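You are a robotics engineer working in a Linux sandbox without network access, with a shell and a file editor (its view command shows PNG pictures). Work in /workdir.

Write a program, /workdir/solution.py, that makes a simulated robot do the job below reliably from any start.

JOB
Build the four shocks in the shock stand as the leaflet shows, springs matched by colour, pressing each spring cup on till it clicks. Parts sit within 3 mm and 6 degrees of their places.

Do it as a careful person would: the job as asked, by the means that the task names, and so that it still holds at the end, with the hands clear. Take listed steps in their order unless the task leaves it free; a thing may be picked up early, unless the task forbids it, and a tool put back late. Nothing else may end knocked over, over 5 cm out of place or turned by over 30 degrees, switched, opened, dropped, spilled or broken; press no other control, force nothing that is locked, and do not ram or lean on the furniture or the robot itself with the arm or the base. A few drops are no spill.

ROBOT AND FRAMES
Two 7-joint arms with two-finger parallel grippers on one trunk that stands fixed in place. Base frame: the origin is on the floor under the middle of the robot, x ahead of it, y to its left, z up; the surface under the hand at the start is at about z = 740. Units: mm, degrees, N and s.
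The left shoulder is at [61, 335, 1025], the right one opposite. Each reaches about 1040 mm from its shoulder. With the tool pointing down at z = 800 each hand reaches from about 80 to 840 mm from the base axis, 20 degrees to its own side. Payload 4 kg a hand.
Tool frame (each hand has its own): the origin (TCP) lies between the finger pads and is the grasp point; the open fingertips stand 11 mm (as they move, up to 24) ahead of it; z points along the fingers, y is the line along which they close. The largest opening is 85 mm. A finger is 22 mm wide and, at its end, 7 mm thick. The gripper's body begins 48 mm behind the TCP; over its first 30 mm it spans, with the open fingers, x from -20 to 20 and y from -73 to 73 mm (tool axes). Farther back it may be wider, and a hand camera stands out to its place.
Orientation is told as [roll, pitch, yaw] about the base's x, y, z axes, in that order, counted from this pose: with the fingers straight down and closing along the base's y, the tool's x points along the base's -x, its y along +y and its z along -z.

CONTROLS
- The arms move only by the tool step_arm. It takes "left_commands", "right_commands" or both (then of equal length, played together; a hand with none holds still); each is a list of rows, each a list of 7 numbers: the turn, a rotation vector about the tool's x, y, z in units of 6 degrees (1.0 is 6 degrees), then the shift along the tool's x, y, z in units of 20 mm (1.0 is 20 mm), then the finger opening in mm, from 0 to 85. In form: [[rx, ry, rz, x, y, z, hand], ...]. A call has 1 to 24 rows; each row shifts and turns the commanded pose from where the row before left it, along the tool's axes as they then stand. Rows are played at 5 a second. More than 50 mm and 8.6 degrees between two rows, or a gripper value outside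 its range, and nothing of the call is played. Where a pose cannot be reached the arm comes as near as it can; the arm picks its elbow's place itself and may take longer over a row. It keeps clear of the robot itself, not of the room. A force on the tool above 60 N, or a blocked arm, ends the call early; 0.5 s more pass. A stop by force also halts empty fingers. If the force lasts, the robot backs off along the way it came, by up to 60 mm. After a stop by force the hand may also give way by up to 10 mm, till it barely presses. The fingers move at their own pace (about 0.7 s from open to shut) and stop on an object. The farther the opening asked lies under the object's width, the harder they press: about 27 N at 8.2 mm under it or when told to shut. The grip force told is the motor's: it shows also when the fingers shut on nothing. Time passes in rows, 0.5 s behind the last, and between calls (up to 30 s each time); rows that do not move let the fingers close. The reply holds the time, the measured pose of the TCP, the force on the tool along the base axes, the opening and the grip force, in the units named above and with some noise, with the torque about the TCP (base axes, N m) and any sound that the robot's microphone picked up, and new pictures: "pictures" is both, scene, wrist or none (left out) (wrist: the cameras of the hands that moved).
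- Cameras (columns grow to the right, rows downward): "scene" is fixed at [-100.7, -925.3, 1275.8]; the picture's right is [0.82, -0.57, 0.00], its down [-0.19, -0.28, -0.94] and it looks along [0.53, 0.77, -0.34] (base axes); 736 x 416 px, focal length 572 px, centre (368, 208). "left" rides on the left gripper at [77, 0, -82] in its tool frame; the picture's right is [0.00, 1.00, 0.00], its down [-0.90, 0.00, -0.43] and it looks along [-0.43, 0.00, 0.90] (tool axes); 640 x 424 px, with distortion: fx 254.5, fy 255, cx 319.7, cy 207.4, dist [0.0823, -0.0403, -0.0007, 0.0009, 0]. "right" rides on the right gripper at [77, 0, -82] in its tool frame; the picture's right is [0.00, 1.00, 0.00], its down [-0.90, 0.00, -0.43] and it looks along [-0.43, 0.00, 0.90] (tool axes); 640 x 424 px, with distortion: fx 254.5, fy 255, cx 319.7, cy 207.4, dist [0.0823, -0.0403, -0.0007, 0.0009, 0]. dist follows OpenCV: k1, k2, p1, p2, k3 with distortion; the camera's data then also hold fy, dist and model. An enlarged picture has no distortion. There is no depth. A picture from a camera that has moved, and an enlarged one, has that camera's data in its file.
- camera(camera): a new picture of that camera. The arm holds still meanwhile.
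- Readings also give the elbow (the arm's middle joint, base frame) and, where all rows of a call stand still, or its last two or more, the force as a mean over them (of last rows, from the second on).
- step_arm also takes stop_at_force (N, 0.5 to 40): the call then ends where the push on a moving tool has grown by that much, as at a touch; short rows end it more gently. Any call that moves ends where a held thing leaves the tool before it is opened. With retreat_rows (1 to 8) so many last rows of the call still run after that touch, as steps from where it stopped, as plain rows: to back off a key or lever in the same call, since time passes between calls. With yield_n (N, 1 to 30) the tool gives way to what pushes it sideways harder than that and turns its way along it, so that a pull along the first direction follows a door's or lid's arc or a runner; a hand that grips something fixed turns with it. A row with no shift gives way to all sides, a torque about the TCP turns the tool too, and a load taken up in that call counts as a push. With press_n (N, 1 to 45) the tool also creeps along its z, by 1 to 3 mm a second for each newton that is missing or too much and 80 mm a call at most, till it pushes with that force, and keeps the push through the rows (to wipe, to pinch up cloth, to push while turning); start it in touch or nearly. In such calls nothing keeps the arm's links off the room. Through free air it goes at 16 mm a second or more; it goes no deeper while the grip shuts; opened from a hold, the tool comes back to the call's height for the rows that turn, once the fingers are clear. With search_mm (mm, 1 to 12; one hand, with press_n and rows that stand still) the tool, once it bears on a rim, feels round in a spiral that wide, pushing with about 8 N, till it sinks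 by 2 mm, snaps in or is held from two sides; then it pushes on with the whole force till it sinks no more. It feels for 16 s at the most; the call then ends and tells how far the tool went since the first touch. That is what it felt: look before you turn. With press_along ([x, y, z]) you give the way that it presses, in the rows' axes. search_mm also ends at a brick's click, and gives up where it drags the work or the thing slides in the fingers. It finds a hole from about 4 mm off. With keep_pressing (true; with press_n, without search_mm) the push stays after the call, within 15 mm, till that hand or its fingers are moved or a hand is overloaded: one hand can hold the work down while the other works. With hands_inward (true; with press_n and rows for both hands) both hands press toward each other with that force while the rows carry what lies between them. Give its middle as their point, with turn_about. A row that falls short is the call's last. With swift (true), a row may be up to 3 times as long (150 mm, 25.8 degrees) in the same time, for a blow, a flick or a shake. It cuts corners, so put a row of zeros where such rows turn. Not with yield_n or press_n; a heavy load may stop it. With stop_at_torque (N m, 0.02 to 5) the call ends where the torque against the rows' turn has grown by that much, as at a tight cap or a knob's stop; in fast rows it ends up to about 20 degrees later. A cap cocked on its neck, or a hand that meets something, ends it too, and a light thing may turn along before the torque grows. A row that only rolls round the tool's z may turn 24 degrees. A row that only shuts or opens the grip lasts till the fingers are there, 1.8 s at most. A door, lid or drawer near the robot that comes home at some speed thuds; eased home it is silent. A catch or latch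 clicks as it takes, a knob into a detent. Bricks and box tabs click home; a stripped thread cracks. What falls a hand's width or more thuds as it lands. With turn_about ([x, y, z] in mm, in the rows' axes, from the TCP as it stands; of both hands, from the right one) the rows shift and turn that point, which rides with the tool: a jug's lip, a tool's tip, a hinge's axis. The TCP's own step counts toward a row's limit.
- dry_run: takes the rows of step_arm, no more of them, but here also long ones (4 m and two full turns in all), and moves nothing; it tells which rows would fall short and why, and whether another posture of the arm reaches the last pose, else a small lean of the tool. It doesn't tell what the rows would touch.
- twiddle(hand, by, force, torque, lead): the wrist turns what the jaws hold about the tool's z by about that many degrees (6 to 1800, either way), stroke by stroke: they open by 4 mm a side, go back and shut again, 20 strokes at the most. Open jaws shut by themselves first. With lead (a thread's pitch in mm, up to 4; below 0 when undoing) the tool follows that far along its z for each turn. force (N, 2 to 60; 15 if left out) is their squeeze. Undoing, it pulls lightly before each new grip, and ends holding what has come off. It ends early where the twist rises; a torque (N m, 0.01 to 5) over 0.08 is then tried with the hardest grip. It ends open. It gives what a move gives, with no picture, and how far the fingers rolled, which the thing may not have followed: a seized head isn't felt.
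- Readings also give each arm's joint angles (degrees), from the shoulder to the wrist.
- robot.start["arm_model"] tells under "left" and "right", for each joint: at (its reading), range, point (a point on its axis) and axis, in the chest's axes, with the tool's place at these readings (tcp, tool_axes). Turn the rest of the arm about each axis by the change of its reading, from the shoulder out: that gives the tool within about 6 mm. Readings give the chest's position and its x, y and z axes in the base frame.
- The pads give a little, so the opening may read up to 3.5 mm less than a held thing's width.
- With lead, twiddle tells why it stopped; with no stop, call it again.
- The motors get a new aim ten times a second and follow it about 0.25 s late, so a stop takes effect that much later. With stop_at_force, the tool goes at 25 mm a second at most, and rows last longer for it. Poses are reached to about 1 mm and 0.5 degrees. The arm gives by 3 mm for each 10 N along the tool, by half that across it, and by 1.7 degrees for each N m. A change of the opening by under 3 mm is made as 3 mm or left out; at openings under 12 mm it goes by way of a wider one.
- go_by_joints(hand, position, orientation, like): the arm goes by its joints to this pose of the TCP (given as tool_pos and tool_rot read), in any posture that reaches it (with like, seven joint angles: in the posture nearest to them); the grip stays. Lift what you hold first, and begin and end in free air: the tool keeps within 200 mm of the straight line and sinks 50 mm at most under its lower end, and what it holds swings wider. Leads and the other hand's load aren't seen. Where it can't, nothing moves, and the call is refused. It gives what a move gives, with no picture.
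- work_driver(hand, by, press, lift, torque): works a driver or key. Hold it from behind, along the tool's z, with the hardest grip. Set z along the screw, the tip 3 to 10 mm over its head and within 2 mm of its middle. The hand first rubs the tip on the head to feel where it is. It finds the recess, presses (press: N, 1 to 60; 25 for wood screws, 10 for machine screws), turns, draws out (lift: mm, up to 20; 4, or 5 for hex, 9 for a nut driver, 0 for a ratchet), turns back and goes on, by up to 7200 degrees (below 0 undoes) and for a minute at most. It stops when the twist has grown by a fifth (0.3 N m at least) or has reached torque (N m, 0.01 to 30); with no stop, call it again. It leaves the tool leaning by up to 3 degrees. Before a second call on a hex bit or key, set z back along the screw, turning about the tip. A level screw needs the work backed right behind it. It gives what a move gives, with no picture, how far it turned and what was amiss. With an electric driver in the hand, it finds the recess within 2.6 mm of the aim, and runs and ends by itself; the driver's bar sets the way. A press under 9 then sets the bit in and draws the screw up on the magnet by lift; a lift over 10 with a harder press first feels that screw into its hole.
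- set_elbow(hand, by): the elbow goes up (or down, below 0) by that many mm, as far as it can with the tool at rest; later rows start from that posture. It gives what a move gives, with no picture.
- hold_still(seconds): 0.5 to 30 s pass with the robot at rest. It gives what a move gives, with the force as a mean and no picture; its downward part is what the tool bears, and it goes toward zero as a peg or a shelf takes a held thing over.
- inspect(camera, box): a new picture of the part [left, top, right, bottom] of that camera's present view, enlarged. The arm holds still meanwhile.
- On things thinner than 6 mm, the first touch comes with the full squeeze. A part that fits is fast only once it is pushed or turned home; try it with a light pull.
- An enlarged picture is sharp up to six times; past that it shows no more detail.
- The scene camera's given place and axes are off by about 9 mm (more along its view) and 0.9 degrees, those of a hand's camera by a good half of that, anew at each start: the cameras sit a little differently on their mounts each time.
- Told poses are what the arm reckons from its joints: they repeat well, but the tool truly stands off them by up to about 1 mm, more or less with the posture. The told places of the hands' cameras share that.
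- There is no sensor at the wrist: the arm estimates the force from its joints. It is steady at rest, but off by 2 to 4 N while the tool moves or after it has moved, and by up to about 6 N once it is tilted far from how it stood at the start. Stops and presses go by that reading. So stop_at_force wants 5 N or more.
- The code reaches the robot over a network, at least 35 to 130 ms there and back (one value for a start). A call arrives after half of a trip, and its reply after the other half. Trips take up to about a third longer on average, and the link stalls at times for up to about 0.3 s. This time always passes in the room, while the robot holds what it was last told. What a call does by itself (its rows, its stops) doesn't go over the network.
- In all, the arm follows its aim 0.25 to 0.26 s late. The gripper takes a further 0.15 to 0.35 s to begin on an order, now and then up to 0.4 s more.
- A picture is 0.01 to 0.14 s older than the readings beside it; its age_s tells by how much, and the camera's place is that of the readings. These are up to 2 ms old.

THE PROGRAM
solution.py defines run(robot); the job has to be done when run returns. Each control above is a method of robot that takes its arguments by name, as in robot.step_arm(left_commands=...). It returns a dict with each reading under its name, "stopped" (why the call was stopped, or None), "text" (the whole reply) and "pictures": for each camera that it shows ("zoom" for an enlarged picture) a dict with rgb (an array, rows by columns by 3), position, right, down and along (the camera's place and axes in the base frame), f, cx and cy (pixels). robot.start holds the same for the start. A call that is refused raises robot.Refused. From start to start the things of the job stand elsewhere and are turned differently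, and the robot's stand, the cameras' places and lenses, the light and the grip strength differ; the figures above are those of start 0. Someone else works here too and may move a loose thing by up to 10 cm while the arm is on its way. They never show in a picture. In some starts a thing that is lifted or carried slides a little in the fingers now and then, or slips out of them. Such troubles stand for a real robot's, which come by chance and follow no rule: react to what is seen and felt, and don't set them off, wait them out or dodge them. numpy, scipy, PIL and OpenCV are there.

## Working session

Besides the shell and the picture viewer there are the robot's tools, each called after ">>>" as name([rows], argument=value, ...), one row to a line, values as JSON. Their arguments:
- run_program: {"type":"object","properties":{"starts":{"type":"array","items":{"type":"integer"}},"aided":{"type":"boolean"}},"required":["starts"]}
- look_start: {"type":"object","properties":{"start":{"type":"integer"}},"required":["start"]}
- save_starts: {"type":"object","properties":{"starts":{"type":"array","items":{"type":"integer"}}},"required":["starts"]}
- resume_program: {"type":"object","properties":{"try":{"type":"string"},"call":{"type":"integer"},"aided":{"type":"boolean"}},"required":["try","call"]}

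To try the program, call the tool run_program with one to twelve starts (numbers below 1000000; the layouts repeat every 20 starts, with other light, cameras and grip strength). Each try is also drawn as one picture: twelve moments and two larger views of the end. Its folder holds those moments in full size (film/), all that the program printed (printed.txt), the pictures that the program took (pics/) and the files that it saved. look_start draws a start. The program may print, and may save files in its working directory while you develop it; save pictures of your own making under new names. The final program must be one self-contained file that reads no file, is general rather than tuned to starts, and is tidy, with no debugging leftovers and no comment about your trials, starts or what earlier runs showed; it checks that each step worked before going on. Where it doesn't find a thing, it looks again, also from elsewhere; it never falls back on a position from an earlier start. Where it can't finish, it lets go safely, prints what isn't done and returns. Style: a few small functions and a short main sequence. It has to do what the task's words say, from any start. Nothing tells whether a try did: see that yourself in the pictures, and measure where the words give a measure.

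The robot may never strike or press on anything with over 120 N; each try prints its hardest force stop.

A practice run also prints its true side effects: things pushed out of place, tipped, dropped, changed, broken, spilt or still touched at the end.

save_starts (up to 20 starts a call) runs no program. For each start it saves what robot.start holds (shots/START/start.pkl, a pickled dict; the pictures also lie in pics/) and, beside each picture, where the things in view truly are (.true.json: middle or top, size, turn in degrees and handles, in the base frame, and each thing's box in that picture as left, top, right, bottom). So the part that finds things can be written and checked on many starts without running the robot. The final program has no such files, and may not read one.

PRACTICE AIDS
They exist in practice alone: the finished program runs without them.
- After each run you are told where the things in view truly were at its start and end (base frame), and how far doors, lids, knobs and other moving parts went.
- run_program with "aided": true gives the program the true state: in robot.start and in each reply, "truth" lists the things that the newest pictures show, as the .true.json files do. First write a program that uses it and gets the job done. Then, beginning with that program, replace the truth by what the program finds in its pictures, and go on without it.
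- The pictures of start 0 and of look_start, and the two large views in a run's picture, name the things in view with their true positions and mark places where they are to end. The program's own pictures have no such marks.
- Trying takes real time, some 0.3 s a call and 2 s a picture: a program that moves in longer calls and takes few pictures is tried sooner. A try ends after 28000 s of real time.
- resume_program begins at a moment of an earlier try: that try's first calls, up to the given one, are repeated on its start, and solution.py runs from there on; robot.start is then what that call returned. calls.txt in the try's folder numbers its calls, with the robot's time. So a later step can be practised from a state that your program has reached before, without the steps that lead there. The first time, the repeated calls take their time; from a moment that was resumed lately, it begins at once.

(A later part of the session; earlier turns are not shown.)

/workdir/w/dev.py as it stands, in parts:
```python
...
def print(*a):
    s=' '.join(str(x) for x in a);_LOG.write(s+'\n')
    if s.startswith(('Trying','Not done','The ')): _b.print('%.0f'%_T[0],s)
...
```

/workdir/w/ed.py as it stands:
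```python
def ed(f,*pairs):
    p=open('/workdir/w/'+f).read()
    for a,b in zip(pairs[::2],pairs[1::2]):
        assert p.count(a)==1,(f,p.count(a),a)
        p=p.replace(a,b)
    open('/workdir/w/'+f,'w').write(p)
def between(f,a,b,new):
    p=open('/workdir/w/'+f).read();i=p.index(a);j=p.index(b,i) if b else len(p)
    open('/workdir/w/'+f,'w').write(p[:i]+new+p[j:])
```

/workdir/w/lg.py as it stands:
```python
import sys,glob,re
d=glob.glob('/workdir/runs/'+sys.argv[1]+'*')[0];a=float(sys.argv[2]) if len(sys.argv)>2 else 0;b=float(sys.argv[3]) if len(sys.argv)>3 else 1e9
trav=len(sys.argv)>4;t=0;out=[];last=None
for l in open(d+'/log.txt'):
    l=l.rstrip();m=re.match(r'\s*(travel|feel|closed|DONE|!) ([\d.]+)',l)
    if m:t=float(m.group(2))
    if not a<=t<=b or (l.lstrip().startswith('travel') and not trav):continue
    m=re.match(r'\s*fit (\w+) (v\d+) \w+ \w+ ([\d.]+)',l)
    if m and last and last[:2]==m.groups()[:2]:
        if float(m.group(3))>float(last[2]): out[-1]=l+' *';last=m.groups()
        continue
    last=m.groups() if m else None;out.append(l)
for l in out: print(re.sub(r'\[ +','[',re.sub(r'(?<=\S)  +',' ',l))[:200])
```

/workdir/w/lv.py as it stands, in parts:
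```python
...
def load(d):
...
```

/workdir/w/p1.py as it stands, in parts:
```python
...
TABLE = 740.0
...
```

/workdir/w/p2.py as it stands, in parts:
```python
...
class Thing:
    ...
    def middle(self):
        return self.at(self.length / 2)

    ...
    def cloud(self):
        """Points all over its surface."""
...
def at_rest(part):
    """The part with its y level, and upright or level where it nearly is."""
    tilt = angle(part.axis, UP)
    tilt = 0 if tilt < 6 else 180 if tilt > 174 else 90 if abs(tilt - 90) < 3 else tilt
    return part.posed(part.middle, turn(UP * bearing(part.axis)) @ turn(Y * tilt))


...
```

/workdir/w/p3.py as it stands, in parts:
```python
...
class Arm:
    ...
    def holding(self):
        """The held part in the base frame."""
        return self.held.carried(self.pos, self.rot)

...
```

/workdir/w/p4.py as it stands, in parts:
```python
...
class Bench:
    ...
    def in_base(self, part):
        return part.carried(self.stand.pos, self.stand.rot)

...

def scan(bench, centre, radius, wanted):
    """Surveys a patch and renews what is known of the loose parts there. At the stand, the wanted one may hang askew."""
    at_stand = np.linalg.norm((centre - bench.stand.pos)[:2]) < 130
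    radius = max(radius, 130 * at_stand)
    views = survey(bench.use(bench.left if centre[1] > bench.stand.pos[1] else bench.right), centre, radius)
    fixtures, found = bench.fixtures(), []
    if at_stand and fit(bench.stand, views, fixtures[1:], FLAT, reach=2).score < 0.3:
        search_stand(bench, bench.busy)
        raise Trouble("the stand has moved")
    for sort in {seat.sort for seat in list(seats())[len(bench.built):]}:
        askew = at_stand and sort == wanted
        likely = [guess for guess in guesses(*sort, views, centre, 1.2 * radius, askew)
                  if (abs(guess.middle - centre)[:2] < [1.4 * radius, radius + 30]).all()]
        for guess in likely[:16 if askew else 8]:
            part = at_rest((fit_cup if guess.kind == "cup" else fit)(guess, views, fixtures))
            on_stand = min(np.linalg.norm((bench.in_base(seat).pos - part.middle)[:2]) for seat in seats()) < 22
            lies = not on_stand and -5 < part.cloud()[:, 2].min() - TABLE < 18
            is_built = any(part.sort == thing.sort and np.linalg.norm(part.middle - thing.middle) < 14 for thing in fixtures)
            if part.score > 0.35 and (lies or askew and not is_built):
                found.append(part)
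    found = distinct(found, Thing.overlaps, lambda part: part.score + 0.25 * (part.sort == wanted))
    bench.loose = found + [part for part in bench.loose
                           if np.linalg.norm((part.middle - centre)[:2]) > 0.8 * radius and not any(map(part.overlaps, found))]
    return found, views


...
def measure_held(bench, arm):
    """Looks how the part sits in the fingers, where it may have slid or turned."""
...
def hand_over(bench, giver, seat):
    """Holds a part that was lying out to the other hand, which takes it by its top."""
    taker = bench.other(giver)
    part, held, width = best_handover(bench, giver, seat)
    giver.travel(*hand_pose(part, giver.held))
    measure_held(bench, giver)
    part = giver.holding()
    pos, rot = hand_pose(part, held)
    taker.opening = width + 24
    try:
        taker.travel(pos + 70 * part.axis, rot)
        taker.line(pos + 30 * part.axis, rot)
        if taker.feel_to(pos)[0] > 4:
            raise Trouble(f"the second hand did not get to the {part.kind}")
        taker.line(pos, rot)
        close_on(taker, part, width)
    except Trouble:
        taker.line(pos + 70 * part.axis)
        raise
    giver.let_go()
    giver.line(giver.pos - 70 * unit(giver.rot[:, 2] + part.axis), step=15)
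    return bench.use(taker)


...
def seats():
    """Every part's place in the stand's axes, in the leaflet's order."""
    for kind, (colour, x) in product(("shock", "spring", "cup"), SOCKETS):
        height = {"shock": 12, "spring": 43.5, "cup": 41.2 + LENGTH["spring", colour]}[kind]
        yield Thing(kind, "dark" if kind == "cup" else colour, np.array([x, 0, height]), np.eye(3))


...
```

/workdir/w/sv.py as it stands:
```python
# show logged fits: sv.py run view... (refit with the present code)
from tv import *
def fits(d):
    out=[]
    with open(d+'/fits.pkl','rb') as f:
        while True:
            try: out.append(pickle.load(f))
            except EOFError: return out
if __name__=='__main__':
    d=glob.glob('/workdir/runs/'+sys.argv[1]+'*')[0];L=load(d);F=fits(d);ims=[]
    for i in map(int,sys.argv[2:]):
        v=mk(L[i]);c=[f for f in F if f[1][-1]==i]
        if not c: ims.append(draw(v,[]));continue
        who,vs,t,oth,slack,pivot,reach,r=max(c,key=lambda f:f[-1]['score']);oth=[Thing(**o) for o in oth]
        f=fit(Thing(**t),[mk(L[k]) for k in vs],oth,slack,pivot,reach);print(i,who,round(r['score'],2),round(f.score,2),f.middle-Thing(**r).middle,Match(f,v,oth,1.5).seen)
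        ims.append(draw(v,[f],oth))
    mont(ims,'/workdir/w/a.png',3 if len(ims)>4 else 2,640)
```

```bash
cd /workdir && python3 w/lg.py 015_start138 1130 1730 | cut -c1-200 | grep -v "^ *feel" | head -110
```

```text
    fit is_seated v108 spring orange 0.73 at [469. 51.4 819.4] ax [0 2 100] moved [0. 0.9 -0.2] 1.2
DONE 1138.5 spring 66.0
  scan [360.7 138.4 755. ] 85 v109 cpu 24.3
      cup dark 0.70 at [360.2 137.7 745.2] ax [0 0 -100]
  pick left cup dark 0.70 at [360.2 137.7 745.2] ax [0 0 -100] heldax [0. 0. 100.] yaw 162 cpu 0.5
    fit pick v111 cup dark 0.91 at [359.7 137.7 745.3] ax [2 -1 -100] moved [-0.5 0. 0. ] 1.4
  closed 1188.7 left 24.8 F -0.6 grip 22.2
  handover cup dark 0.91 at [430. 0. 965.] ax [0 -100 0] heldax [-14. 0. -99.] cpu 1.0
    fit measure_held v112 cup dark 0.53 at [427.7 -2.4 962.9] ax [-14 -99 -9] moved [-1. -2.9 -0.8] 6.4 err [-1.3 -4.4 -1.1] tilt 95/90 *
Trying again: the fingers did not close on the cup.
  handover cup dark 0.53 at [430. 0. 965.] ax [0 -100 0] heldax [0. 0. -100.] cpu 0.9
    fit measure_held v113 cup dark 0.73 at [431.1 2.3 964. ] ax [9 -99 -13] moved [0.3 2.8 0.1] 1.3 err [0.1 -2.7 1. ] tilt 97/97 *
  closed 1232.5 right 25.9 F 1.4 grip 21.9
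    fit renew_stand v114 stand both 0.84 at [525.5 15.8 757. ] ax [0 0 100] moved [0.1 -0.6 0. ] 0.0 err [0.5 -0.2 -0. ] tilt 0/0
    fit measure_held v115 cup dark 0.87 at [583.2 -18. 904.9] ax [-1 -1 100] moved [0.6 -1. -3.7] 0.6 err [0.2 -0. -1.1] tilt 1/1
    fit is_seated v116 cup dark 0.93 at [582.5 -18.4 841.7] ax [1 0 100] moved [0.4 0.1 0.2] 0.5 err [0.5 -0.4 -1.3] tilt 1/0
     ! 1274.4 right [583.4 -18.6 872.8] F 17.0 w 12.0 snap
DONE 1278.9 cup -66.0
  scan [360.7 -99.4 755. ] 85 v117 cpu 10.9
      cup dark 0.85 at [360.4 -99.3 745.8] ax [0 0 -100] err [-0.6 -0.3 -0.2] tilt 180/180
      cup dark 0.79 at [341.2 -77.8 752.4] ax [26 97 0] err [0.2 0.2 0.4] tilt 90/90
  pick right cup dark 0.85 at [360.4 -99.3 745.8] ax [0 0 -100] heldax [0. 0. 100.] yaw -66 cpu 0.4
    fit pick v119 cup dark 0.97 at [360.7 -99.4 745.4] ax [-1 2 -100] moved [0.2 -0.1 -0.4] 1.6 err [-0.3 -0.4 -0.6] tilt 178/180
  closed 1310.4 right 25.9 F -0.4 grip 21.2
  handover cup dark 0.97 at [430. 0. 965.] ax [0 100 0] heldax [0. 0. -100.] cpu 0.9
    fit measure_held v120 cup dark 0.68 at [429.9 2. 963.1] ax [7 99 -13] moved [0.6 1.9 -0.3] 0.9 err [0.9 3. -0.9] tilt 98/91 *
Trying again: the fingers did not close on the cup.
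  handover cup dark 0.68 at [430. 0. 965.] ax [0 100 0] heldax [0. 0. -100.] cpu 0.9
    fit measure_held v121 cup dark 0.63 at [430.4 -0.6 965.4] ax [11 98 -19] moved [0.3 -1. 0.1] 12.6 err [-0.6 2.4 0.4] tilt 101/101
  closed 1358.3 left 25.2 F -2.4 grip 21.9
    fit renew_stand v122 stand both 0.87 at [526.1 15.2 757. ] ax [0 0 100] moved [0.6 -0.6 0. ] 0.0 err [1.1 -0.8 -0. ] tilt 0/0
    fit measure_held v123 cup dark 0.85 at [545.4 4.6 904.5] ax [0 -1 100] moved [0.3 -0.4 0.9] 7.5 err [0.4 0.6 -1.5] tilt 0/1 *
    fit is_seated v124 cup dark 0.84 at [545.3 4.3 843. ] ax [0 1 100] moved [0.2 0.7 1.4] 0.9 err [0.3 -0.7 0. ] tilt 1/0
     ! 1400.7 left [547.5 1.7 873.4] F 18.2 w 12.4 snap
DONE 1405.4 cup -22.0
  scan [341.2 -77.8 755. ] 85 v125 cpu 15.4
      cup dark 0.90 at [341.3 -77.7 752.2] ax [26 96 0] err [0.3 0.3 0.2] tilt 90/90
  pick right cup dark 0.90 at [341.3 -77.7 752.2] ax [26 96 0] heldax [71. 0. -71.] yaw -105 cpu 0.9
    fit pick v127 cup dark 0.68 at [341.3 -78.5 751.8] ax [25 97 1] moved [0. -0.8 -0.4] 0.8 err [0.3 -0.5 -0.2] tilt 89/90
  closed 1446.5 right 25.9 F -2.6 grip 21.4
    fit renew_stand v128 stand both 0.91 at [525.2 16.6 757. ] ax [0 0 100] moved [-1. 1.4 0. ] 0.0 err [0.2 0.6 -0. ] tilt 0/0
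    fit measure_held v129 cup dark 0.95 at [508.3 26.7 908.8] ax [1 1 100] moved [0.3 0.1 -0.2] 0.7 err [0.3 0.7 -1.2] tilt 1/1
    fit is_seated v130 cup dark 0.94 at [505.9 27.6 860.1] ax [-1 -1 100] moved [-0.5 -0.2 0.3] 0.7 err [-1.1 0.6 -0.9] tilt 1/0
     ! 1476.5 right [507.4 29.3 891.2] F -0.2 w 12.0 stopped in row 14 (right hand): the force on the tool changed by as much as was asked; the commanded pose now lies on the row's line, as far along 
DONE 1480.4 cup 22.0
  scan [360. 298.2 755. ] 85 v131 cpu 4.4
      cup dark 0.70 at [360.1 298.8 745.6] ax [0 0 -100] err [1.1 -0.2 -0.4] tilt 180/180
  pick left cup dark 0.70 at [360.1 298.8 745.6] ax [0 0 -100] heldax [14. 0. 99.] yaw 176 cpu 0.3
    fit pick v133 cup dark 0.82 at [359.3 298.8 745.5] ax [3 0 -100] moved [-0.7 -0. -0.2] 1.5 err [0.3 -0.2 -0.5] tilt 178/180
  closed 1508.9 left 25.6 F -0.6 grip 22.2
  handover cup dark 0.82 at [430. 0. 965.] ax [0 -100 0] heldax [0. 0. -100.] cpu 0.9
    fit measure_held v134 cup dark 0.68 at [430.8 -2.3 962. ] ax [1 -99 -12] moved [0.3 -3.4 -0.4] 9.1 err [0.8 -3.3 -3. ] tilt 97/91 *
Trying again: the fingers did not close on the cup.
  handover cup dark 0.68 at [430. 0. 965.] ax [0 -100 0] heldax [-14. 0. -99.] cpu 1.1
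    fit measure_held v135 cup dark 0.43 at [430.1 -0.5 966.1] ax [11 -99 4] moved [0.8 -0.5 -4.5] 6.7 err [-1.9 -4.5 -1.9] tilt 88/83 *
Trying again: the fingers did not close on the cup.
  handover cup dark 0.41 at [430. 0. 965.] ax [0 -100 0] heldax [0. 0. -100.] cpu 0.9
    fit measure_held v136 cup dark 0.68 at [430.3 0.8 965.6] ax [-1 -100 4] moved [-0.3 1.2 -3.9] 2.8 err [1.3 -4.2 -3.4] tilt 87/85 *
Trying again: the fingers did not close on the cup.
  handover cup dark 0.65 at [430. 0. 965.] ax [0 -100 0] heldax [0. 0. -100.] cpu 0.9
    fit measure_held v137 cup dark 0.67 at [430.4 -1.8 960.9] ax [1 -98 18] moved [0.9 -1. -0.8] 3.2 err [2.4 -8.8 -10.1] tilt 80/66 *
Trying again: the fingers did not close on the cup.
  scan [359.7 305.6 755. ] 85 v138 cpu 6.4
      cup dark 0.69 at [359.3 291.4 745.7] ax [0 0 -100] err [1.3 0.4 -0.3] tilt 180/180
  pick left cup dark 0.69 at [359.3 291.4 745.7] ax [0 0 -100] heldax [14. 0. 99.] yaw -174 cpu 0.3
    fit pick v140 cup dark 0.83 at [358.9 291.1 745.6] ax [3 0 -100] moved [-0.5 -0.3 -0.2] 1.5 err [0.9 0.1 -0.4] tilt 178/180
  closed 1658.1 left 25.6 F -0.1 grip 22.0
  handover cup dark 0.83 at [430. 0. 965.] ax [0 -100 0] heldax [0. 0. -100.] cpu 0.9
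    fit measure_held v141 cup dark 0.69 at [429.3 -2.5 961.7] ax [0 -99 -13] moved [-0.2 -2.9 -0.7] 8.8 err [1.3 -3.5 -2.3] tilt 97/91 *
  closed 1680.2 right 25.6 F 1.4 grip 21.8
    fit renew_stand v142 stand both 0.97 at [525.5 16.2 757. ] ax [0 0 100] moved [0.3 -0.3 0. ] 0.0 err [0.5 0.2 -0. ] tilt 0/0
    fit measure_held v143 cup dark 0.88 at [469.8 48.6 905.3] ax [1 1 100] moved [1. -1.3 1.9] 7.4 err [0.8 -0.4 -1.7] tilt 1/1 *
    fit is_seated v144 cup dark 0.93 at [469.3 50.4 860.3] ax [2 3 100] moved [0.2 0.2 0.5] 2.2 err [0.3 -0.6 -1.7] tilt 2/4
     ! 1715.2 right [470.4 52.3 890.8] F 20.9 w 12.0 snap
DONE 1719.7 cup 66.0
```

```bash
cd /workdir && python3 w/lg.py 015_start125 1370 1850 | cut -c1-200 | head -90
```

```text
    feel 1371.7 right goal [570.8 -75.3 880.3] off [0.6 -0.8 1.8] F 4.0
    fit is_seated v129 cup dark 0.90 at [570.9 -76.4 860.6] ax [-4 0 100] moved [-0.4 -0.2 0.9] 2.0 err [-1.1 0.6 -1.4] tilt 2/4
    feel 1380.0 right goal [571.3 -76.2 898.7] off [-0.6 -0.2 -0.6] F 0.0
     ! 1385.8 right [575.4 -75.3 892.6] F 1.7 w 18.9 stopped in row 15 (right hand): the force on the tool changed by as much as was asked; the commanded pose now lies on the row's line, as far along 
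    feel 1385.8 right goal [571.3 -76.2 878.1] off [4.1 0.9 14.5] F 1.7
     ! 1390.5 right [573.5 -74.8 890.6] F 22.3 w 12.1 snap
    feel 1390.5 right goal [571.3 -76.2 874.1] off [2.2 1.4 16.5] F 22.3
DONE 1395.2 cup 22.0
  scan [533.1 -88.4 755. ] 85 v130 cpu 43.9
      cup dark 0.59 at [492.3 -110.3 821.8] ax [97 -18 -14] err [1.3 -1.3 -20.2] tilt 98/0
      cup dark 0.57 at [533.1 -97.5 815.7] ax [-98 19 0] err [1.1 -4.5 -26.3] tilt 90/0
      cup dark 0.44 at [525.3 -89.9 857.9] ax [8 -27 96] err [-6.7 3.1 15.9] tilt 16/0
      cup dark 0.39 at [569.9 -73.1 876.7] ax [15 -99 0] err [-2.1 2.9 16.7] tilt 90/0
      cup dark 0.35 at [569.7 -105.8 747.5] ax [34 -13 93] err [37.7 -12.8 -94.5] tilt 21/0
  pick right cup dark 0.59 at [492.3 -110.3 821.8] ax [97 -18 -14] heldax [71. 0. -71.] yaw 173 cpu 0.6
The right arm keeps its posture: it found no way there; nothing moved
Trying again: the right arm fell short.
  scan [503.9 -116.9 755. ] 85 v132 cpu 35.5
      cup dark 0.85 at [530.3 -92.6 776.3] ax [-25 21 95] err [-1.7 0.4 -65.7] tilt 19/0
      cup dark 0.64 at [532.2 -92.1 827.8] ax [55 -83 0] err [0.2 0.9 -14.2] tilt 90/0
      cup dark 0.53 at [491.8 -111.5 816. ] ax [91 42 0] err [0.8 -2.5 -26. ] tilt 90/0
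      cup dark 0.47 at [531.9 -89.1 856.7] ax [3 -28 96] err [-0.1 3.9 14.7] tilt 16/0
      cup dark 0.46 at [534.6 -95.7 799.4] ax [88 -48 0] err [2.6 -2.7 -42.6] tilt 90/0
      cup dark 0.36 at [573.9 -76.9 807.5] ax [100 4 0] err [1.9 -0.9 -52.5] tilt 90/0
  pick left cup dark 0.85 at [530.3 -92.6 776.3] ax [-25 21 95] heldax [41. 0. -91.] yaw 119 cpu 0.9
     ! 1482.9 left [521.7 -80.2 864. ] F -1.8 w 39.3 stopped in row 15 (left hand): the force on the tool changed by as much as was asked; the commanded pose now lies on the row's line, as far along a
    feel 1482.9 left goal [520.3 -80.1 843.6] off [1.4 -0.1 20.4] F -1.8
Trying again: the hand met something over the cup.
  scan [532.2 -92.1 755. ] 85 v134 cpu 38.4
      cup dark 0.62 at [575.9 -78.9 831.5] ax [-97 -23 5] err [3.9 -2.9 -28.5] tilt 87/0
      cup dark 0.60 at [569.7 -77.9 845.7] ax [-84 -54 0] err [-2.3 -1.9 -14.3] tilt 90/0
      cup dark 0.56 at [488.3 -112.1 815.8] ax [-80 59 -12] err [-2.7 -3.1 -26.2] tilt 97/0
      cup dark 0.44 at [525.3 -90.3 858.3] ax [12 -38 92] err [-6.7 2.7 16.3] tilt 24/0
      cup dark 0.44 at [488.9 -105.5 794.7] ax [29 1 96] err [-2.1 3.5 -47.3] tilt 17/0
  pick left cup dark 0.62 at [575.9 -78.9 831.5] ax [-97 -23 5] heldax [71. 0. -71.] yaw 13 cpu 0.6
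    feel 1533.8 left goal [565.1 -81.4 899.1] off [-0.6 -0.1 -0.1] F -0.7
    fit pick v136 cup dark 0.00 at [575.9 -78.9 831.5] ax [-97 -23 5] moved [0. 0. 0.] 0.0 err [3.9 -2.9 -28.5] tilt 87/0
Trying again: the cup is no longer where it was.
  scan [564.5 -81.4 755. ] 85 v137 cpu 42.6
      cup dark 0.66 at [488.4 -108. 818.1] ax [-26 -36 89] err [-2.6 1. -23.9] tilt 27/0
      cup dark 0.59 at [569.2 -75.3 839.5] ax [57 -82 -7] err [-2.8 0.7 -20.5] tilt 94/0
      cup dark 0.59 at [533.6 -94.2 788.8] ax [-22 -40 89] err [1.6 -1.2 -53.2] tilt 27/0
      cup dark 0.55 at [530.2 -93.4 814.4] ax [90 -42 9] err [-1.8 -0.4 -27.6] tilt 85/0
      cup dark 0.41 at [537. -94. 864.4] ax [53 -85 0] err [5. -1. 22.4] tilt 90/0
  scan [488.4 -108. 755. ] 85 v139 cpu 44.8
      cup dark 0.84 at [530.1 -92.7 777.2] ax [0 0 -100] err [-1.9 0.3 -64.8] tilt 180/0
      cup dark 0.63 at [534.1 -95.3 815. ] ax [-98 -18 0] err [2.1 -2.3 -27. ] tilt 90/0
      cup dark 0.53 at [576.4 -76.1 841.1] ax [6 39 92] err [4.4 -0.1 -18.9] tilt 23/0
      cup dark 0.38 at [530.2 -90.3 856.6] ax [12 -5 99] err [-1.8 2.7 14.6] tilt 8/0
  pick right cup dark 0.84 at [530.1 -92.7 777.2] ax [0 0 -100] heldax [-14. 0. 99.] yaw -136 cpu 0.7
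    feel 1618.4 right goal [527.7 -95. 849. ] off [-0. 0.2 -1. ] F -0.2
    fit pick v141 cup dark 0.00 at [530.1 -92.7 777.2] ax [0 0 -100] moved [0. 0. 0.] 0.0 err [-1.9 0.3 -64.8] tilt 180/0
Trying again: the cup is no longer where it was.
  scan [534.1 -95.3 755. ] 85 v142 cpu 42.6
      cup dark 0.58 at [488.2 -112.1 816. ] ax [-76 64 -13] err [-2.8 -3.1 -26. ] tilt 97/0
      cup dark 0.55 at [498.9 -123.7 763.8] ax [69 -72 0] err [7.9 -14.7 -78.2] tilt 90/0
      cup dark 0.55 at [575.8 -79.6 831.5] ax [-95 -30 0] err [3.8 -3.6 -28.5] tilt 90/0
      cup dark 0.45 at [524.3 -91.1 861.5] ax [42 6 91] err [-7.7 1.9 19.5] tilt 25/0
      cup dark 0.39 at [495.1 -105.1 854. ] ax [0 0 100] err [4.1 3.9 12. ] tilt 0/0
      cup dark 0.37 at [569.8 -73.6 877. ] ax [6 100 0] err [-2.2 2.4 17. ] tilt 90/0
  pick left cup dark 0.58 at [488.2 -112.1 816. ] ax [-76 64 -13] heldax [-71. 0. -71.] yaw 140 cpu 0.6
    feel 1665.8 left goal [477.5 -103.1 881.4] off [0.3 0.2 -1.1] F -1.9
    fit pick v144 cup dark 0.23 at [487.1 -112.7 816. ] ax [-76 64 -13] moved [-1.1 -0.6 -0. ] 0.3 err [-3.9 -3.7 -26. ] tilt 97/0
Trying again: the cup is no longer where it was.
  scan [477.9 -103.1 755. ] 85 v145 cpu 48.5
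      cup dark 0.84 at [530. -92.5 777. ] ax [0 0 -100] err [-2. 0.5 -65. ] tilt 180/0
      cup dark 0.65 at [534.6 -95.5 815.4] ax [-96 -27 8] err [2.6 -2.5 -26.6] tilt 85/0
      cup dark 0.50 at [491.1 -110.3 815.7] ax [64 77 0] err [0.1 -1.3 -26.3] tilt 90/0
  scan [530. -92.5 755. ] 85 v147 cpu 40.5
      cup dark 0.48 at [572.1 -77.2 843.2] ax [37 9 93] err [0.1 -1.2 -16.8] tilt 22/0
      cup dark 0.48 at [490.3 -111. 807.4] ax [0 0 -100] err [-0.7 -2. -34.6] tilt 180/0
      cup dark 0.46 at [488. -106.3 791. ] ax [0 0 -100] err [-3. 2.7 -51. ] tilt 180/0
      cup dark 0.43 at [568.7 -73.1 875.7] ax [9 -100 0] err [-3.3 2.9 15.7] tilt 90/0
      cup dark 0.42 at [524.8 -90.5 858.5] ax [1 -28 96] err [-7.2 2.5 16.5] tilt 16/0
      cup dark 0.38 at [567.5 -105.2 748.8] ax [7 -100 0] err [35.5 -12.2 -93.2] tilt 90/0
  scan [360.1 55.4 755. ] 85 v149 cpu 10.9
      cup dark 0.65 at [358.7 56.5 745.4] ax [0 0 -100] err [-0.3 -0.5 -0.6] tilt 180/180
  pick left cup dark 0.65 at [358.7 56.5 745.4] ax [0 0 -100] heldax [0. 0. 100.] yaw 159 cpu 0.3
    feel 1772.0 left goal [358.7 56.5 815.9] off [0.8 -0.3 0.2] F -0.5
    fit pick v151 cup dark 0.95 at [358.2 57. 745.4] ax [2 -1 -100] moved [-0.5 0.5 -0. ] 1.4 err [-0.8 -0. -0.6] tilt 179/180
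    feel 1774.7 left goal [358.2 57. 800.9] off [-0.2 -0.2 -0.2] F -0.8
    feel 1777.0 left goal [358.2 57. 765.9] off [-0.4 0. -0.5] F -2.0
  closed 1779.2 left 25.7 F -1.5 grip 28.6
  handover cup dark 0.95 at [430. 0. 965.] ax [0 -100 0] heldax [-14. 0. -99.] cpu 0.9
    fit measure_held v152 cup dark 0.51 at [429.7 -0.6 964.4] ax [-10 -99 -14] moved [0.1 -1.4 0.2] 6.8 err [-0.3 -2.6 -0.6] tilt 98/90 *
    feel 1796.2 right goal [430.2 -18.1 969.8] off [0.4 -0.7 -0. ] F 0.7
  closed 1798.5 right 26.0 F 0.1 grip 28.5
    fit renew_stand v153 stand both 0.95 at [551.1 -85. 757. ] ax [0 0 100] moved [0.1 -0.5 0. ] 0.0 err [-0.9 0. -0. ] tilt 0/0
    fit measure_held v154 cup dark 0.91 at [611.5 -60.3 906.2] ax [-8 3 100] moved [-0.7 -0.4 -1.3] 4.9 err [-1.5 -0.3 -0.8] tilt 5/5
    fit renew_stand v155 stand both 0.96 at [550.9 -85. 757. ] ax [0 0 100] moved [-0.2 -0. 0. ] 0.0 err [-1.1 0. -0. ] tilt 0/0
```

```bash
cd /workdir/w && python3 sv.py 015_start138 112 120 134 141
```

```text
112 measure_held 0.53 0.53 [0. 0. 0.] 151
120 measure_held 0.68 0.68 [0. 0. 0.] 155
134 measure_held 0.68 0.68 [0. 0. 0.] 147
141 measure_held 0.69 0.69 [0. 0. 0.] 149
```

View /workdir/w/a.png

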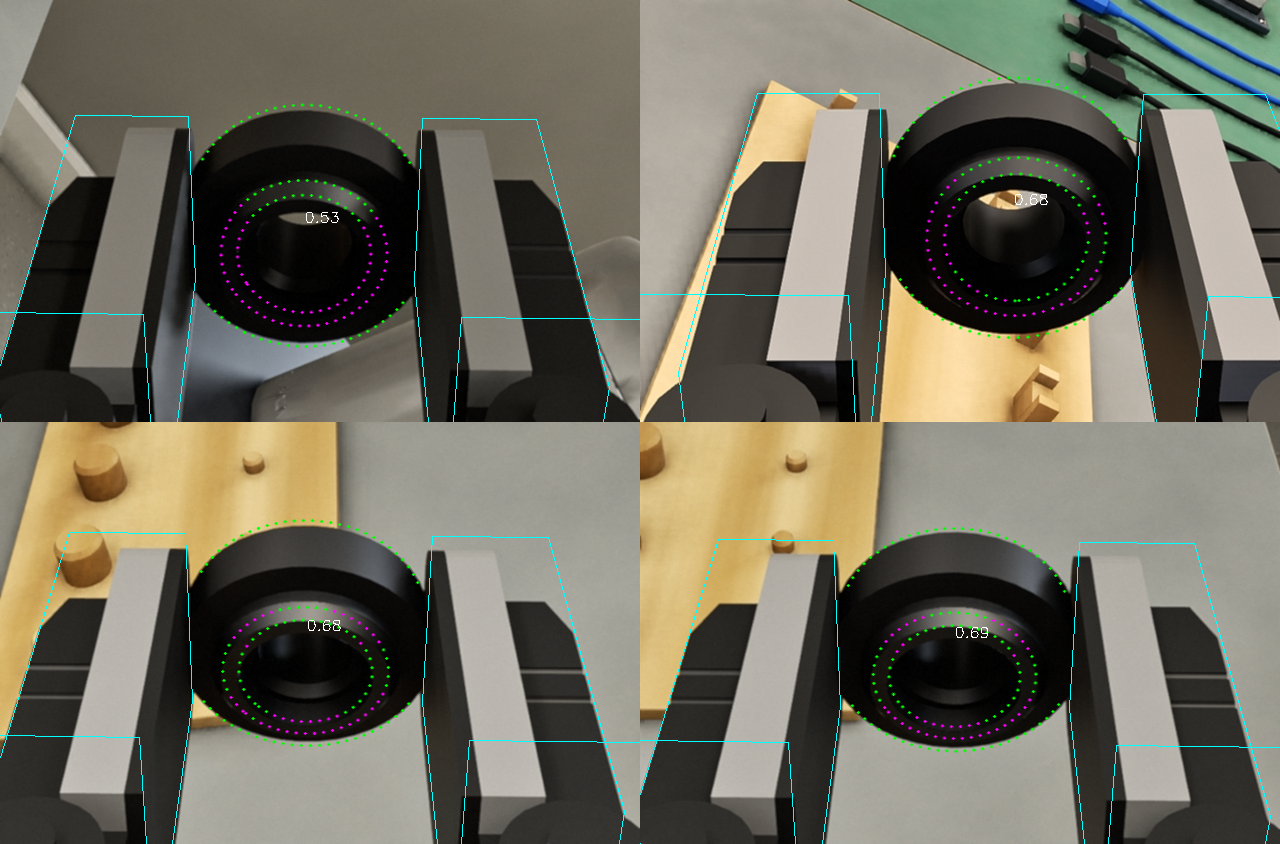

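```bash
cd /workdir/w && python3 - <<'E'
from ed import *
ed('p4.py','''            part = at_rest((fit_cup if guess.kind == "cup" else fit)(guess, views, fixtures))
            on_stand = min(np.linalg.norm((bench.in_base(seat).pos - part.middle)[:2]) for seat in seats()) < 22
            lies = not on_stand and -5 < part.cloud()[:, 2].min() - TABLE < 18
            is_built = any(part.sort == thing.sort and np.linalg.norm(part.middle - thing.middle) < 14 for thing in fixtures)
            if part.score > 0.35 and (lies or askew and not is_built):
                found.append(part)
''','''            part = at_rest((fit_cup if guess.kind == "cup" else fit)(guess, views, fixtures))
            if part.score > 0.35 and is_possible(bench, part, askew):
                found.append(part)
''','''def scan(bench, centre, radius, wanted):''','''def is_possible(bench, part, askew):
    """Whether a loose part could be there: lying beside the stand, or if askew, anywhere but inside what is built."""
    places = [bench.in_base(seat) for seat in seats()]
    off = [np.linalg.norm((place.pos - part.middle)[:2]) for place in places]
    if not askew:
        return min(off) > 22 and -5 < part.cloud()[:, 2].min() - TABLE < 18
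    count = len(bench.built)
    return off[count] < 22 and part.middle[2] > places[count].middle[2] - 4 or not any(map(part.overlaps, places[:count]))


def scan(bench, centre, radius, wanted):''',
'''    measure_held(bench, giver)
    part = giver.holding()
''','''    if seat.kind != "cup":      # the fingers hide too much of a cup held from below
        measure_held(bench, giver)
    part = giver.holding()
''')
E
cd /workdir; python3 w/lg.py 015_start125 300 1370 | grep -A8 "scan" | grep -B8 -A3 "cup dark 0.[3-7]" | cut -c1-150 | head -50;  python3 w/lg.py 015_start120 1330 1450 | cut -c1-170 | head -30
```

```text
  scan [480. 174.9 755. ] 160 v33 cpu 14.3
      cup dark 0.90 at [358.5 57.6 744.7] ax [0 0 -100] err [-0.5 0.6 -1.3] tilt 180/180
      cup dark 0.78 at [360.1 220.3 745.7] ax [34 -9 94] err [0.1 0.3 -0.3] tilt 20/180
      shock orange 0.75 at [548. 227.7 762.5] ax [99 14 0] err [2. -0.3 -1.5] tilt 90/90
      shock orange 0.73 at [542.1 273.2 762.9] ax [99 14 0] err [2.1 0.2 -1.1] tilt 90/90
      shock blue 0.73 at [544.4 180.8 762.9] ax [99 13 0] err [1.4 -0.2 -1.1] tilt 90/90
--
      spring blue 0.96 at [549.4 -292.5 773.2] ax [0 0 100] err [-0.6 0.5 0.2] tilt 0/0
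      spring blue 0.91 at [549.3 -246.6 773. ] ax [0 0 100] err [-0.7 0.4 -0. ] tilt 0/0
      spring orange 0.85 at [548.5 -337.9 784.6] ax [0 0 100] err [-1.5 1.1 2.6] tilt 0/0
      spring orange 0.76 at [550. -176.2 755.2] ax [-20 98 0] err [0. 24.8 -26.8] tilt 90/0
  scan [544.4 180.8 755. ] 85 v43 cpu 13.2
      shock blue 0.67 at [544.1 181.1 762.6] ax [99 12 0] err [1.1 0.1 -1.4] tilt 90/90
      shock orange 0.75 at [547.3 227.8 762.9] ax [99 13 0] err [1.3 -0.2 -1.1] tilt 90/90
      spring orange 0.44 at [500.5 296.6 758.5] ax [2 100 8] err [-49.5 497.6 -23.5] tilt 86/0
      cup dark 0.38 at [588.3 284. 747.7] ax [-1 -13 99] err [228.3 64. 1.7] tilt 7/180
  pick left shock blue 0.67 at [544.1 181.1 762.6] ax [99 12 0] heldax [100. 0. 0.] yaw -173 cpu 0.1
    feel 429.3 left goal [535.2 180. 827.5] off [-0.1 -1.7 1. ] F 1.0
    fit pick v45 shock blue 0.91 at [543.1 180.7 762. ] ax [99 12 1] moved [-1. -0.5 -0.6] 0.5 err [0.1 -0.3 -2. ] tilt 89/90
--
  scan [480. -84.6 755. ] 160 v51 cpu 20.9
      spring orange 0.89 at [549.4 -200. 782.6] ax [0 0 100] err [-0.6 1. 0.6] tilt 0/0
      cup dark 0.85 at [505.7 -183.4 751.8] ax [0 0 100] err [-0.3 0.6 -0.2] tilt 0/0
      shock blue 0.52 at [698.9 -54.2 828.1] ax [-52 -17 84] err [208.9 54.8 22.1] tilt 33/0
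  scan [698.9 -54.2 755. ] 85 v53 cpu 16.2
  scan [480. 175.4 755. ] 160 v55 cpu 15.5
      shock blue 0.75 at [527.1 317.5 763.6] ax [99 13 0] err [2.1 -0.5 -0.4] tilt 90/90
      cup dark 0.90 at [358.8 57.9 745.6] ax [0 0 -100] err [-0.2 0.9 -0.4] tilt 180/180
      cup dark 0.78 at [360.6 220. 746. ] ax [0 0 -100] err [0.6 0. 0. ] tilt 180/180
      shock orange 0.76 at [548. 227.3 763.3] ax [99 14 0] err [2. -0.7 -0.7] tilt 90/90
      shock orange 0.74 at [542.1 272.8 763.3] ax [99 14 0] err [2.1 -0.2 -0.7] tilt 90/90
  scan [527.1 317.5 755. ] 85 v57 cpu 14.9
--
    fit pick v95 spring orange 0.96 at [549.8 -338.5 780.6] ax [0 0 100] moved [-0.1 -0.2 0.1] 0.1 err [-0.2 0.5 -1.4] tilt 0/0
    feel 930.7 right goal [549.8 -338.5 851.8] off [0.5 0.2 -0.2] F -0.2
    feel 933.1 right goal [549.8 -338.5 816.8] off [-1.3 -0.4 -0.3] F -0.3
  closed 935.3 right 24.5 F 0.3 grip 28.6
--
  scan [549.8 -175.5 755. ] 85 v99 cpu 35.9
      cup dark 0.97 at [505.8 -183.5 752.4] ax [0 0 100] err [-0.2 0.5 0.4] tilt 0/0
      spring orange 0.60 at [571.1 -55.5 791.1] ax [5 96 28] err [0.1 20.5 -28.9] tilt 73/0
      cup dark 0.78 at [490. -292.2 752.3] ax [0 0 100] err [0. 0.8 0.3] tilt 0/0
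  scan [571.1 -55.5 755. ] 85 v101 cpu 37.5
      spring orange 0.38 at [592.8 -71.2 791.8] ax [-71 -22 67] err [21.8 4.8 -28.2] tilt 48/0
  scan [480. -84.9 755. ] 160 v103 cpu 34.6
      spring orange 0.95 at [549.4 -199.9 782.4] ax [0 0 100] err [-0.6 1.1 0.4] tilt 0/0
      cup dark 0.86 at [505.7 -183.5 751. ] ax [0 0 100] err [-0.3 0.5 -1. ] tilt 0/0
      spring orange 0.39 at [695.6 -68.6 816.1] ax [-55 2 84] err [124.6 7.4 -3.9] tilt 33/0
      cup dark 0.55 at [360.1 55.4 744.1] ax [0 0 100] err [1.1 -1.6 -1.9] tilt 0/180
  scan [549.4 -199.9 755. ] 85 v105 cpu 34.0
    feel 1331.2 right goal [546.5 7.4 880.7] off [-0.7 1.4 1.1] F -0.6
     ! 1336.5 right [548.1 8.9 872.6] F 18.4 w 11.9 snap
    feel 1336.5 right goal [546.5 7.4 860. ] off [1.6 1.5 12.6] F 18.4
DONE 1341.4 cup -22.0
  scan [362. -99.6 755. ] 85 v123 cpu 24.4
      cup dark 0.86 at [362.2 -99.7 745.5] ax [0 0 -100] err [0.2 1.3 -0.5] tilt 180/180
  pick right cup dark 0.86 at [362.2 -99.7 745.5] ax [0 0 -100] heldax [0. 0. 100.] yaw -173 cpu 0.4
    feel 1379.5 right goal [362.2 -99.7 816. ] off [-0.1 0.4 -0.7] F -1.6
    fit pick v125 cup dark 0.00 at [362.2 -99.7 745.5] ax [0 0 -100] moved [0. 0. 0.] 0.0 err [-7.8 -83.7 -0.5] tilt 180/180
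Trying again: the cup is no longer where it was.
  scan [362.2 -99.1 755. ] 85 v126 cpu 26.3
      cup dark 0.63 at [371.1 -17.4 745.3] ax [3 -24 -97] err [1.1 -1.4 -0.7] tilt 166/180
  scan [487.1 -190.2 755. ] 85 v128 cpu 0.9
      cup dark 0.96 at [485.2 -188.6 752.1] ax [0 0 100] err [0.2 0.4 0.1] tilt 0/0
  pick right cup dark 0.96 at [485.2 -188.6 752.1] ax [0 0 100] heldax [0. 0. -100.] yaw -176 cpu 1.1
    feel 1431.4 right goal [485.2 -188.6 821.2] off [0.6 -0.1 -0.4] F -1.5
    fit pick v130 cup dark 0.96 at [484.7 -188.8 751.9] ax [0 0 100] moved [-0.5 -0.1 -0.2] 0.1 err [-0.3 0.2 -0.1] tilt 0/0
    feel 1434.3 right goal [484.7 -188.8 805.9] off [-1. -0.2 -0.5] F -2.3
    feel 1436.7 right goal [484.7 -188.8 770.9] off [0.4 -0.6 0.1] F 0.0
  closed 1439.4 right 25.9 F -0.8 grip 30.1
    fit renew_stand v131 stand both 0.75 at [528.5 -4.7 757. ] ax [0 0 100] moved [0.2 0.2 0. ] 0.0 err [0.5 1.3 -0. ] tilt 0/0
    fit measure_held v132 cup dark 0.76 at [508.7 -18.3 906.8] ax [1 1 100] moved [-0.3 -0.5 3.2] 7.0 err [-0.3 -0.3 -2.2] tilt 1/0 *
```

```bash
cd /workdir && python3 - <<'E'
import glob,re
for f in sorted(glob.glob('runs/01[1-5]*/log.txt')):
    for l in open(f):
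        m=re.match(r'\s*scan \[\s*([\d.]+)\s+([-\d.]+)',l)
        if m and float(m.group(1))>600: print(f[5:18],l.strip())
        m=re.match(r'\s+(shock|spring|cup) \w+ ([\d.]+) at \[\s*([\d.]+)\s+([-\d.]+)\s+([\d.]+)',l)
        if m and float(m.group(3))>640: print('   ',f[5:18],l.strip()[:70])
E
python3 - <<'E'
import json,glob
for i in range(20):
    T={}
    for f in glob.glob(f'/workdir/shots/{i}/pics/*.true.json'):
        j=json.load(open(f))
        for t in (j if isinstance(j,list) else j['things']): T[t['name']]=t
    print(i,[(n[:9],[int(c) for c in T[n]['centre'][:2]],int(T[n]['yaw'])) for n in T if n in('leaflet','shock stand','peg board','notched board')])
E
```

```text
011_start103/ scan [ 613.5 -346.8  755. ] 85 v60 cpu 1.0
011_start106/ scan [ 617.6 -195.9  755. ] 85 v66 cpu 1.8
011_start110/ scan [ 617.1 -205.1  755. ] 85 v56 cpu 9.5
011_start112/ scan [610.  257.5 755. ] 160 v70 cpu 11.6
011_start112/ scan [610.   -2.5 755. ] 160 v72 cpu 9.7
011_start112/ scan [610.  197.5 755. ] 160 v88 cpu 6.7
011_start112/ scan [610.  -62.5 755. ] 160 v92 cpu 7.3
011_start114/ scan [ 609.2 -396.3  755. ] 85 v62 cpu 2.1
011_start114/ scan [ 604.2 -221.3  755. ] 85 v68 cpu 4.1
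    011_start115/ spring orange 0.82 at [661.3 -18.1 749.7] ax [18 98  0] err [ 1.3 10.9
011_start115/ scan [661.3 -18.1 755. ] 85 v62 cpu 6.6
    011_start115/ spring orange 0.91 at [659.1 -29.7 752.2] ax [19 98  0] err [-0.9 -0.7
    012_start112/ cup dark 0.44 at [653.6 130.  753. ] ax [-12  98  15] err [231.6 149. 
    012_start120/ cup dark 0.62 at [744.6 -21.1 758. ] ax [  3 100   0] err [261.6 121.9
    012_start120/ cup dark 0.44 at [747.2   3.6 759.5] ax [20 98  0] err [264.2 146.6   
    012_start120/ cup dark 0.40 at [743.3  20.1 750.5] ax [94 31 15] err [260.3 163.1  -
    012_start120/ cup dark 0.36 at [747.5  44.3 750.9] ax [30  4 95] err [264.5 187.3  -
012_start120/ scan [744.6 -21.1 755. ] 85 v94 cpu 15.2
    012_start120/ cup dark 0.38 at [702.1  16.7 757.8] ax [100  -3   0] err [119.1 -14.3
    012_start123/ shock orange 0.35 at [676.4 -60.2 831.4] ax [-54 -25  80] err [ 124.4 
012_start123/ scan [676.4 -60.2 755. ] 85 v50 cpu 16.2
    012_start123/ cup dark 0.49 at [715.3 -52.4 749.8] ax [   4 -100    0] err [236.3 11
    012_start123/ cup dark 0.36 at [715.   -3.1 762. ] ax [-40  -2  92] err [236.  163.9
012_start123/ scan [610.  123.3 755. ] 160 v58 cpu 22.0
    012_start123/ cup dark 0.43 at [717.7  -5.6 755.9] ax [-26 -96 -10] err [238.7 161.4
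012_start123/ scan [ 610.  -136.7  755. ] 160 v62 cpu 22.6
012_start123/ scan [ 613.8 -343.9  755. ] 85 v114 cpu 9.8
    012_start133/ cup dark 0.38 at [670.9 166.3 764.9] ax [-78 -63   7] err [230.9 363.3
    012_start137/ cup dark 0.36 at [689.9 -87.4 755.6] ax [   7 -100    0] err [262.9 -1
    012_start137/ cup dark 0.36 at [665.4 -89.6 755. ] ax [   8 -100    0] err [238.4 -1
012_start141/ scan [610.  148.5 755. ] 160 v42 cpu 21.8
012_start141/ scan [633.9 532.5 755. ] 85 v137 cpu 9.0
    012_start141/ cup dark 0.45 at [708.5 -10.3 828.4] ax [99 -5 13] err [191.5 -46.3 -3
    012_start141/ cup dark 0.40 at [714.1  22.9 824.3] ax [100  -5   0] err [197.1 -13.1
    012_start141/ cup dark 0.38 at [717.1 -12.1 808.2] ax [-98  19   0] err [200.1 -48.1
    012_start141/ cup dark 0.37 at [716.9   4.9 815. ] ax [ 99 -11  13] err [199.9 -31.1
    012_start149/ cup dark 0.51 at [699.2  48.9 748.5] ax [14 99  0] err [259.2 245.9  -
    012_start149/ cup dark 0.37 at [656.3 -88.8 759.5] ax [-19 -12 -97] err [216.3 108.2
    014_start112/ cup dark 0.41 at [658.7 135.8 751. ] ax [-98 -18   0] err [236.7 154.8
    014_start160/ shock blue 0.47 at [691.8  29.3 829.5] ax [-50 -15  85] err [108.8  -2
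    014_start160/ shock blue 0.39 at [695.7   8.  818.4] ax [-46 -10  88] err [112.7 -24
014_start160/ scan [691.8  29.3 755. ] 85 v32 cpu 25.8
    014_start160/ cup dark 0.45 at [714.3  22.  757.3] ax [-21  92  31] err [231.3 165. 
    014_start160/ cup dark 0.44 at [717.7  46.  754. ] ax [ 33 -93 -16] err [234.7 189. 
    014_start160/ spring orange 0.68 at [685.1 -20.1 826.9] ax [-35 -12  93] err [132.1 
014_start163/ scan [ 613.7 -345.7  755. ] 85 v66 cpu 9.1
    014_start165/ shock blue 0.42 at [700.3 -53.2 829.1] ax [-51 -12  85] err [210.3  55
014_start165/ scan [700.3 -53.2 755. ] 85 v26 cpu 28.6
    014_start167/ cup dark 0.36 at [652.7 -26.4 750.7] ax [100   1   0] err [255.7 170.6
014_start167/ scan [601.9 -36.2 755. ] 85 v69 cpu 31.8
    015_start120/ spring orange 0.62 at [701.3  12.3 788.1] ax [ 15 -98  10]
    015_start125/ shock blue 0.52 at [698.9 -54.2 828.1] ax [-52 -17  84] err [208.9  54
015_start125/ scan [698.9 -54.2 755. ] 85 v53 cpu 16.2
    015_start125/ spring orange 0.39 at [695.6 -68.6 816.1] ax [-55   2  84] err [124.6 
    015_start141/ shock blue 0.40 at [703.3  15.8 817.6] ax [-59  16  79]
015_start141/ scan [703.3  15.8 755. ] 85 v57 cpu 15.5
    015_start141/ cup dark 0.43 at [716.8 107.1 752.6] ax [-96 -26  -8]
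    015_start141/ cup dark 0.39 at [744.  -44.9 753.7] ax [-45 -89  12]
0 [('shock sta', [528, -6], -146), ('peg board', [515, -211], -88), ('notched b', [558, 306], -86), ('leaflet', [769, 60], -89)]
1 [('shock sta', [501, 20], 45), ('peg board', [520, -220], -90), ('leaflet', [779, 55], -89), ('notched b', [556, 297], -78)]
2 [('shock sta', [493, 53], -101), ('peg board', [520, -170], -90), ('notched b', [520, 336], -100), ('leaflet', [778, 112], -82)]
3 [('shock sta', [534, -8], -58), ('peg board', [524, -262], -100), ('notched b', [554, 253], -93), ('leaflet', [768, 29], -90)]
4 [('shock sta', [457, 59], 133), ('leaflet', [698, 73], -92), ('notched b', [466, 291], -88), ('peg board', [469, -218], -96)]
5 [('shock sta', [552, -85], 22), ('notched b', [544, 251], -83), ('peg board', [520, -270], -90), ('leaflet', [783, -10], -94)]
6 [('shock sta', [553, 129], 105), ('notched b', [489, 384], -93), ('leaflet', [783, 167], -79), ('peg board', [520, -120], -90)]
7 [('shock sta', [458, -45], 66), ('peg board', [423, -267], -93), ('leaflet', [682, 25], -98), ('notched b', [394, 236], -93)]
8 [('shock sta', [456, -30], 36), ('notched b', [467, 185], -76), ('leaflet', [717, -65], -88), ('peg board', [470, -320], -90)]
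9 [('shock sta', [430, 27], 152), ('peg board', [470, -220], -90), ('notched b', [492, 297], -88), ('leaflet', [721, 111], -96)]
10 [('shock sta', [528, -12], 53), ('peg board', [520, -270], -90), ('notched b', [522, 250], -72), ('leaflet', [756, -28], -85)]
11 [('shock sta', [381, -6], 17), ('leaflet', [681, 8], -108), ('notched b', [416, 244], -88), ('peg board', [425, -275], -95)]
12 [('shock sta', [445, 128], 170), ('peg board', [474, -121], -96), ('leaflet', [698, 184], -98), ('notched b', [459, 393], -104)]
13 [('shock sta', [426, -2], 55), ('peg board', [470, -220], -90), ('notched b', [497, 311], -92), ('leaflet', [706, 43], -91)]
14 [('shock sta', [579, -65], -38), ('peg board', [563, -311], -96), ('notched b', [546, 179], -106)]
15 [('shock sta', [537, 133], -82), ('notched b', [508, 390], -96), ('peg board', [530, -145], -95), ('leaflet', [760, 207], -86)]
16 [('shock sta', [510, 78], -18), ('peg board', [520, -170], -90), ('notched b', [541, 347], -64), ('leaflet', [770, 110], -92)]
17 [('shock sta', [458, 95], -103), ('peg board', [432, -150], -109), ('leaflet', [670, 131], -84), ('notched b', [393, 343], -103)]
18 [('shock sta', [525, 16], 149), ('notched b', [527, 241], -94), ('peg board', [520, -270], -90), ('leaflet', [773, 4], -98)]
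19 [('shock sta', [456, 47], -41), ('peg board', [469, -221], -93), ('notched b', [451, 285], -103), ('leaflet', [719, 15], -84)]
```

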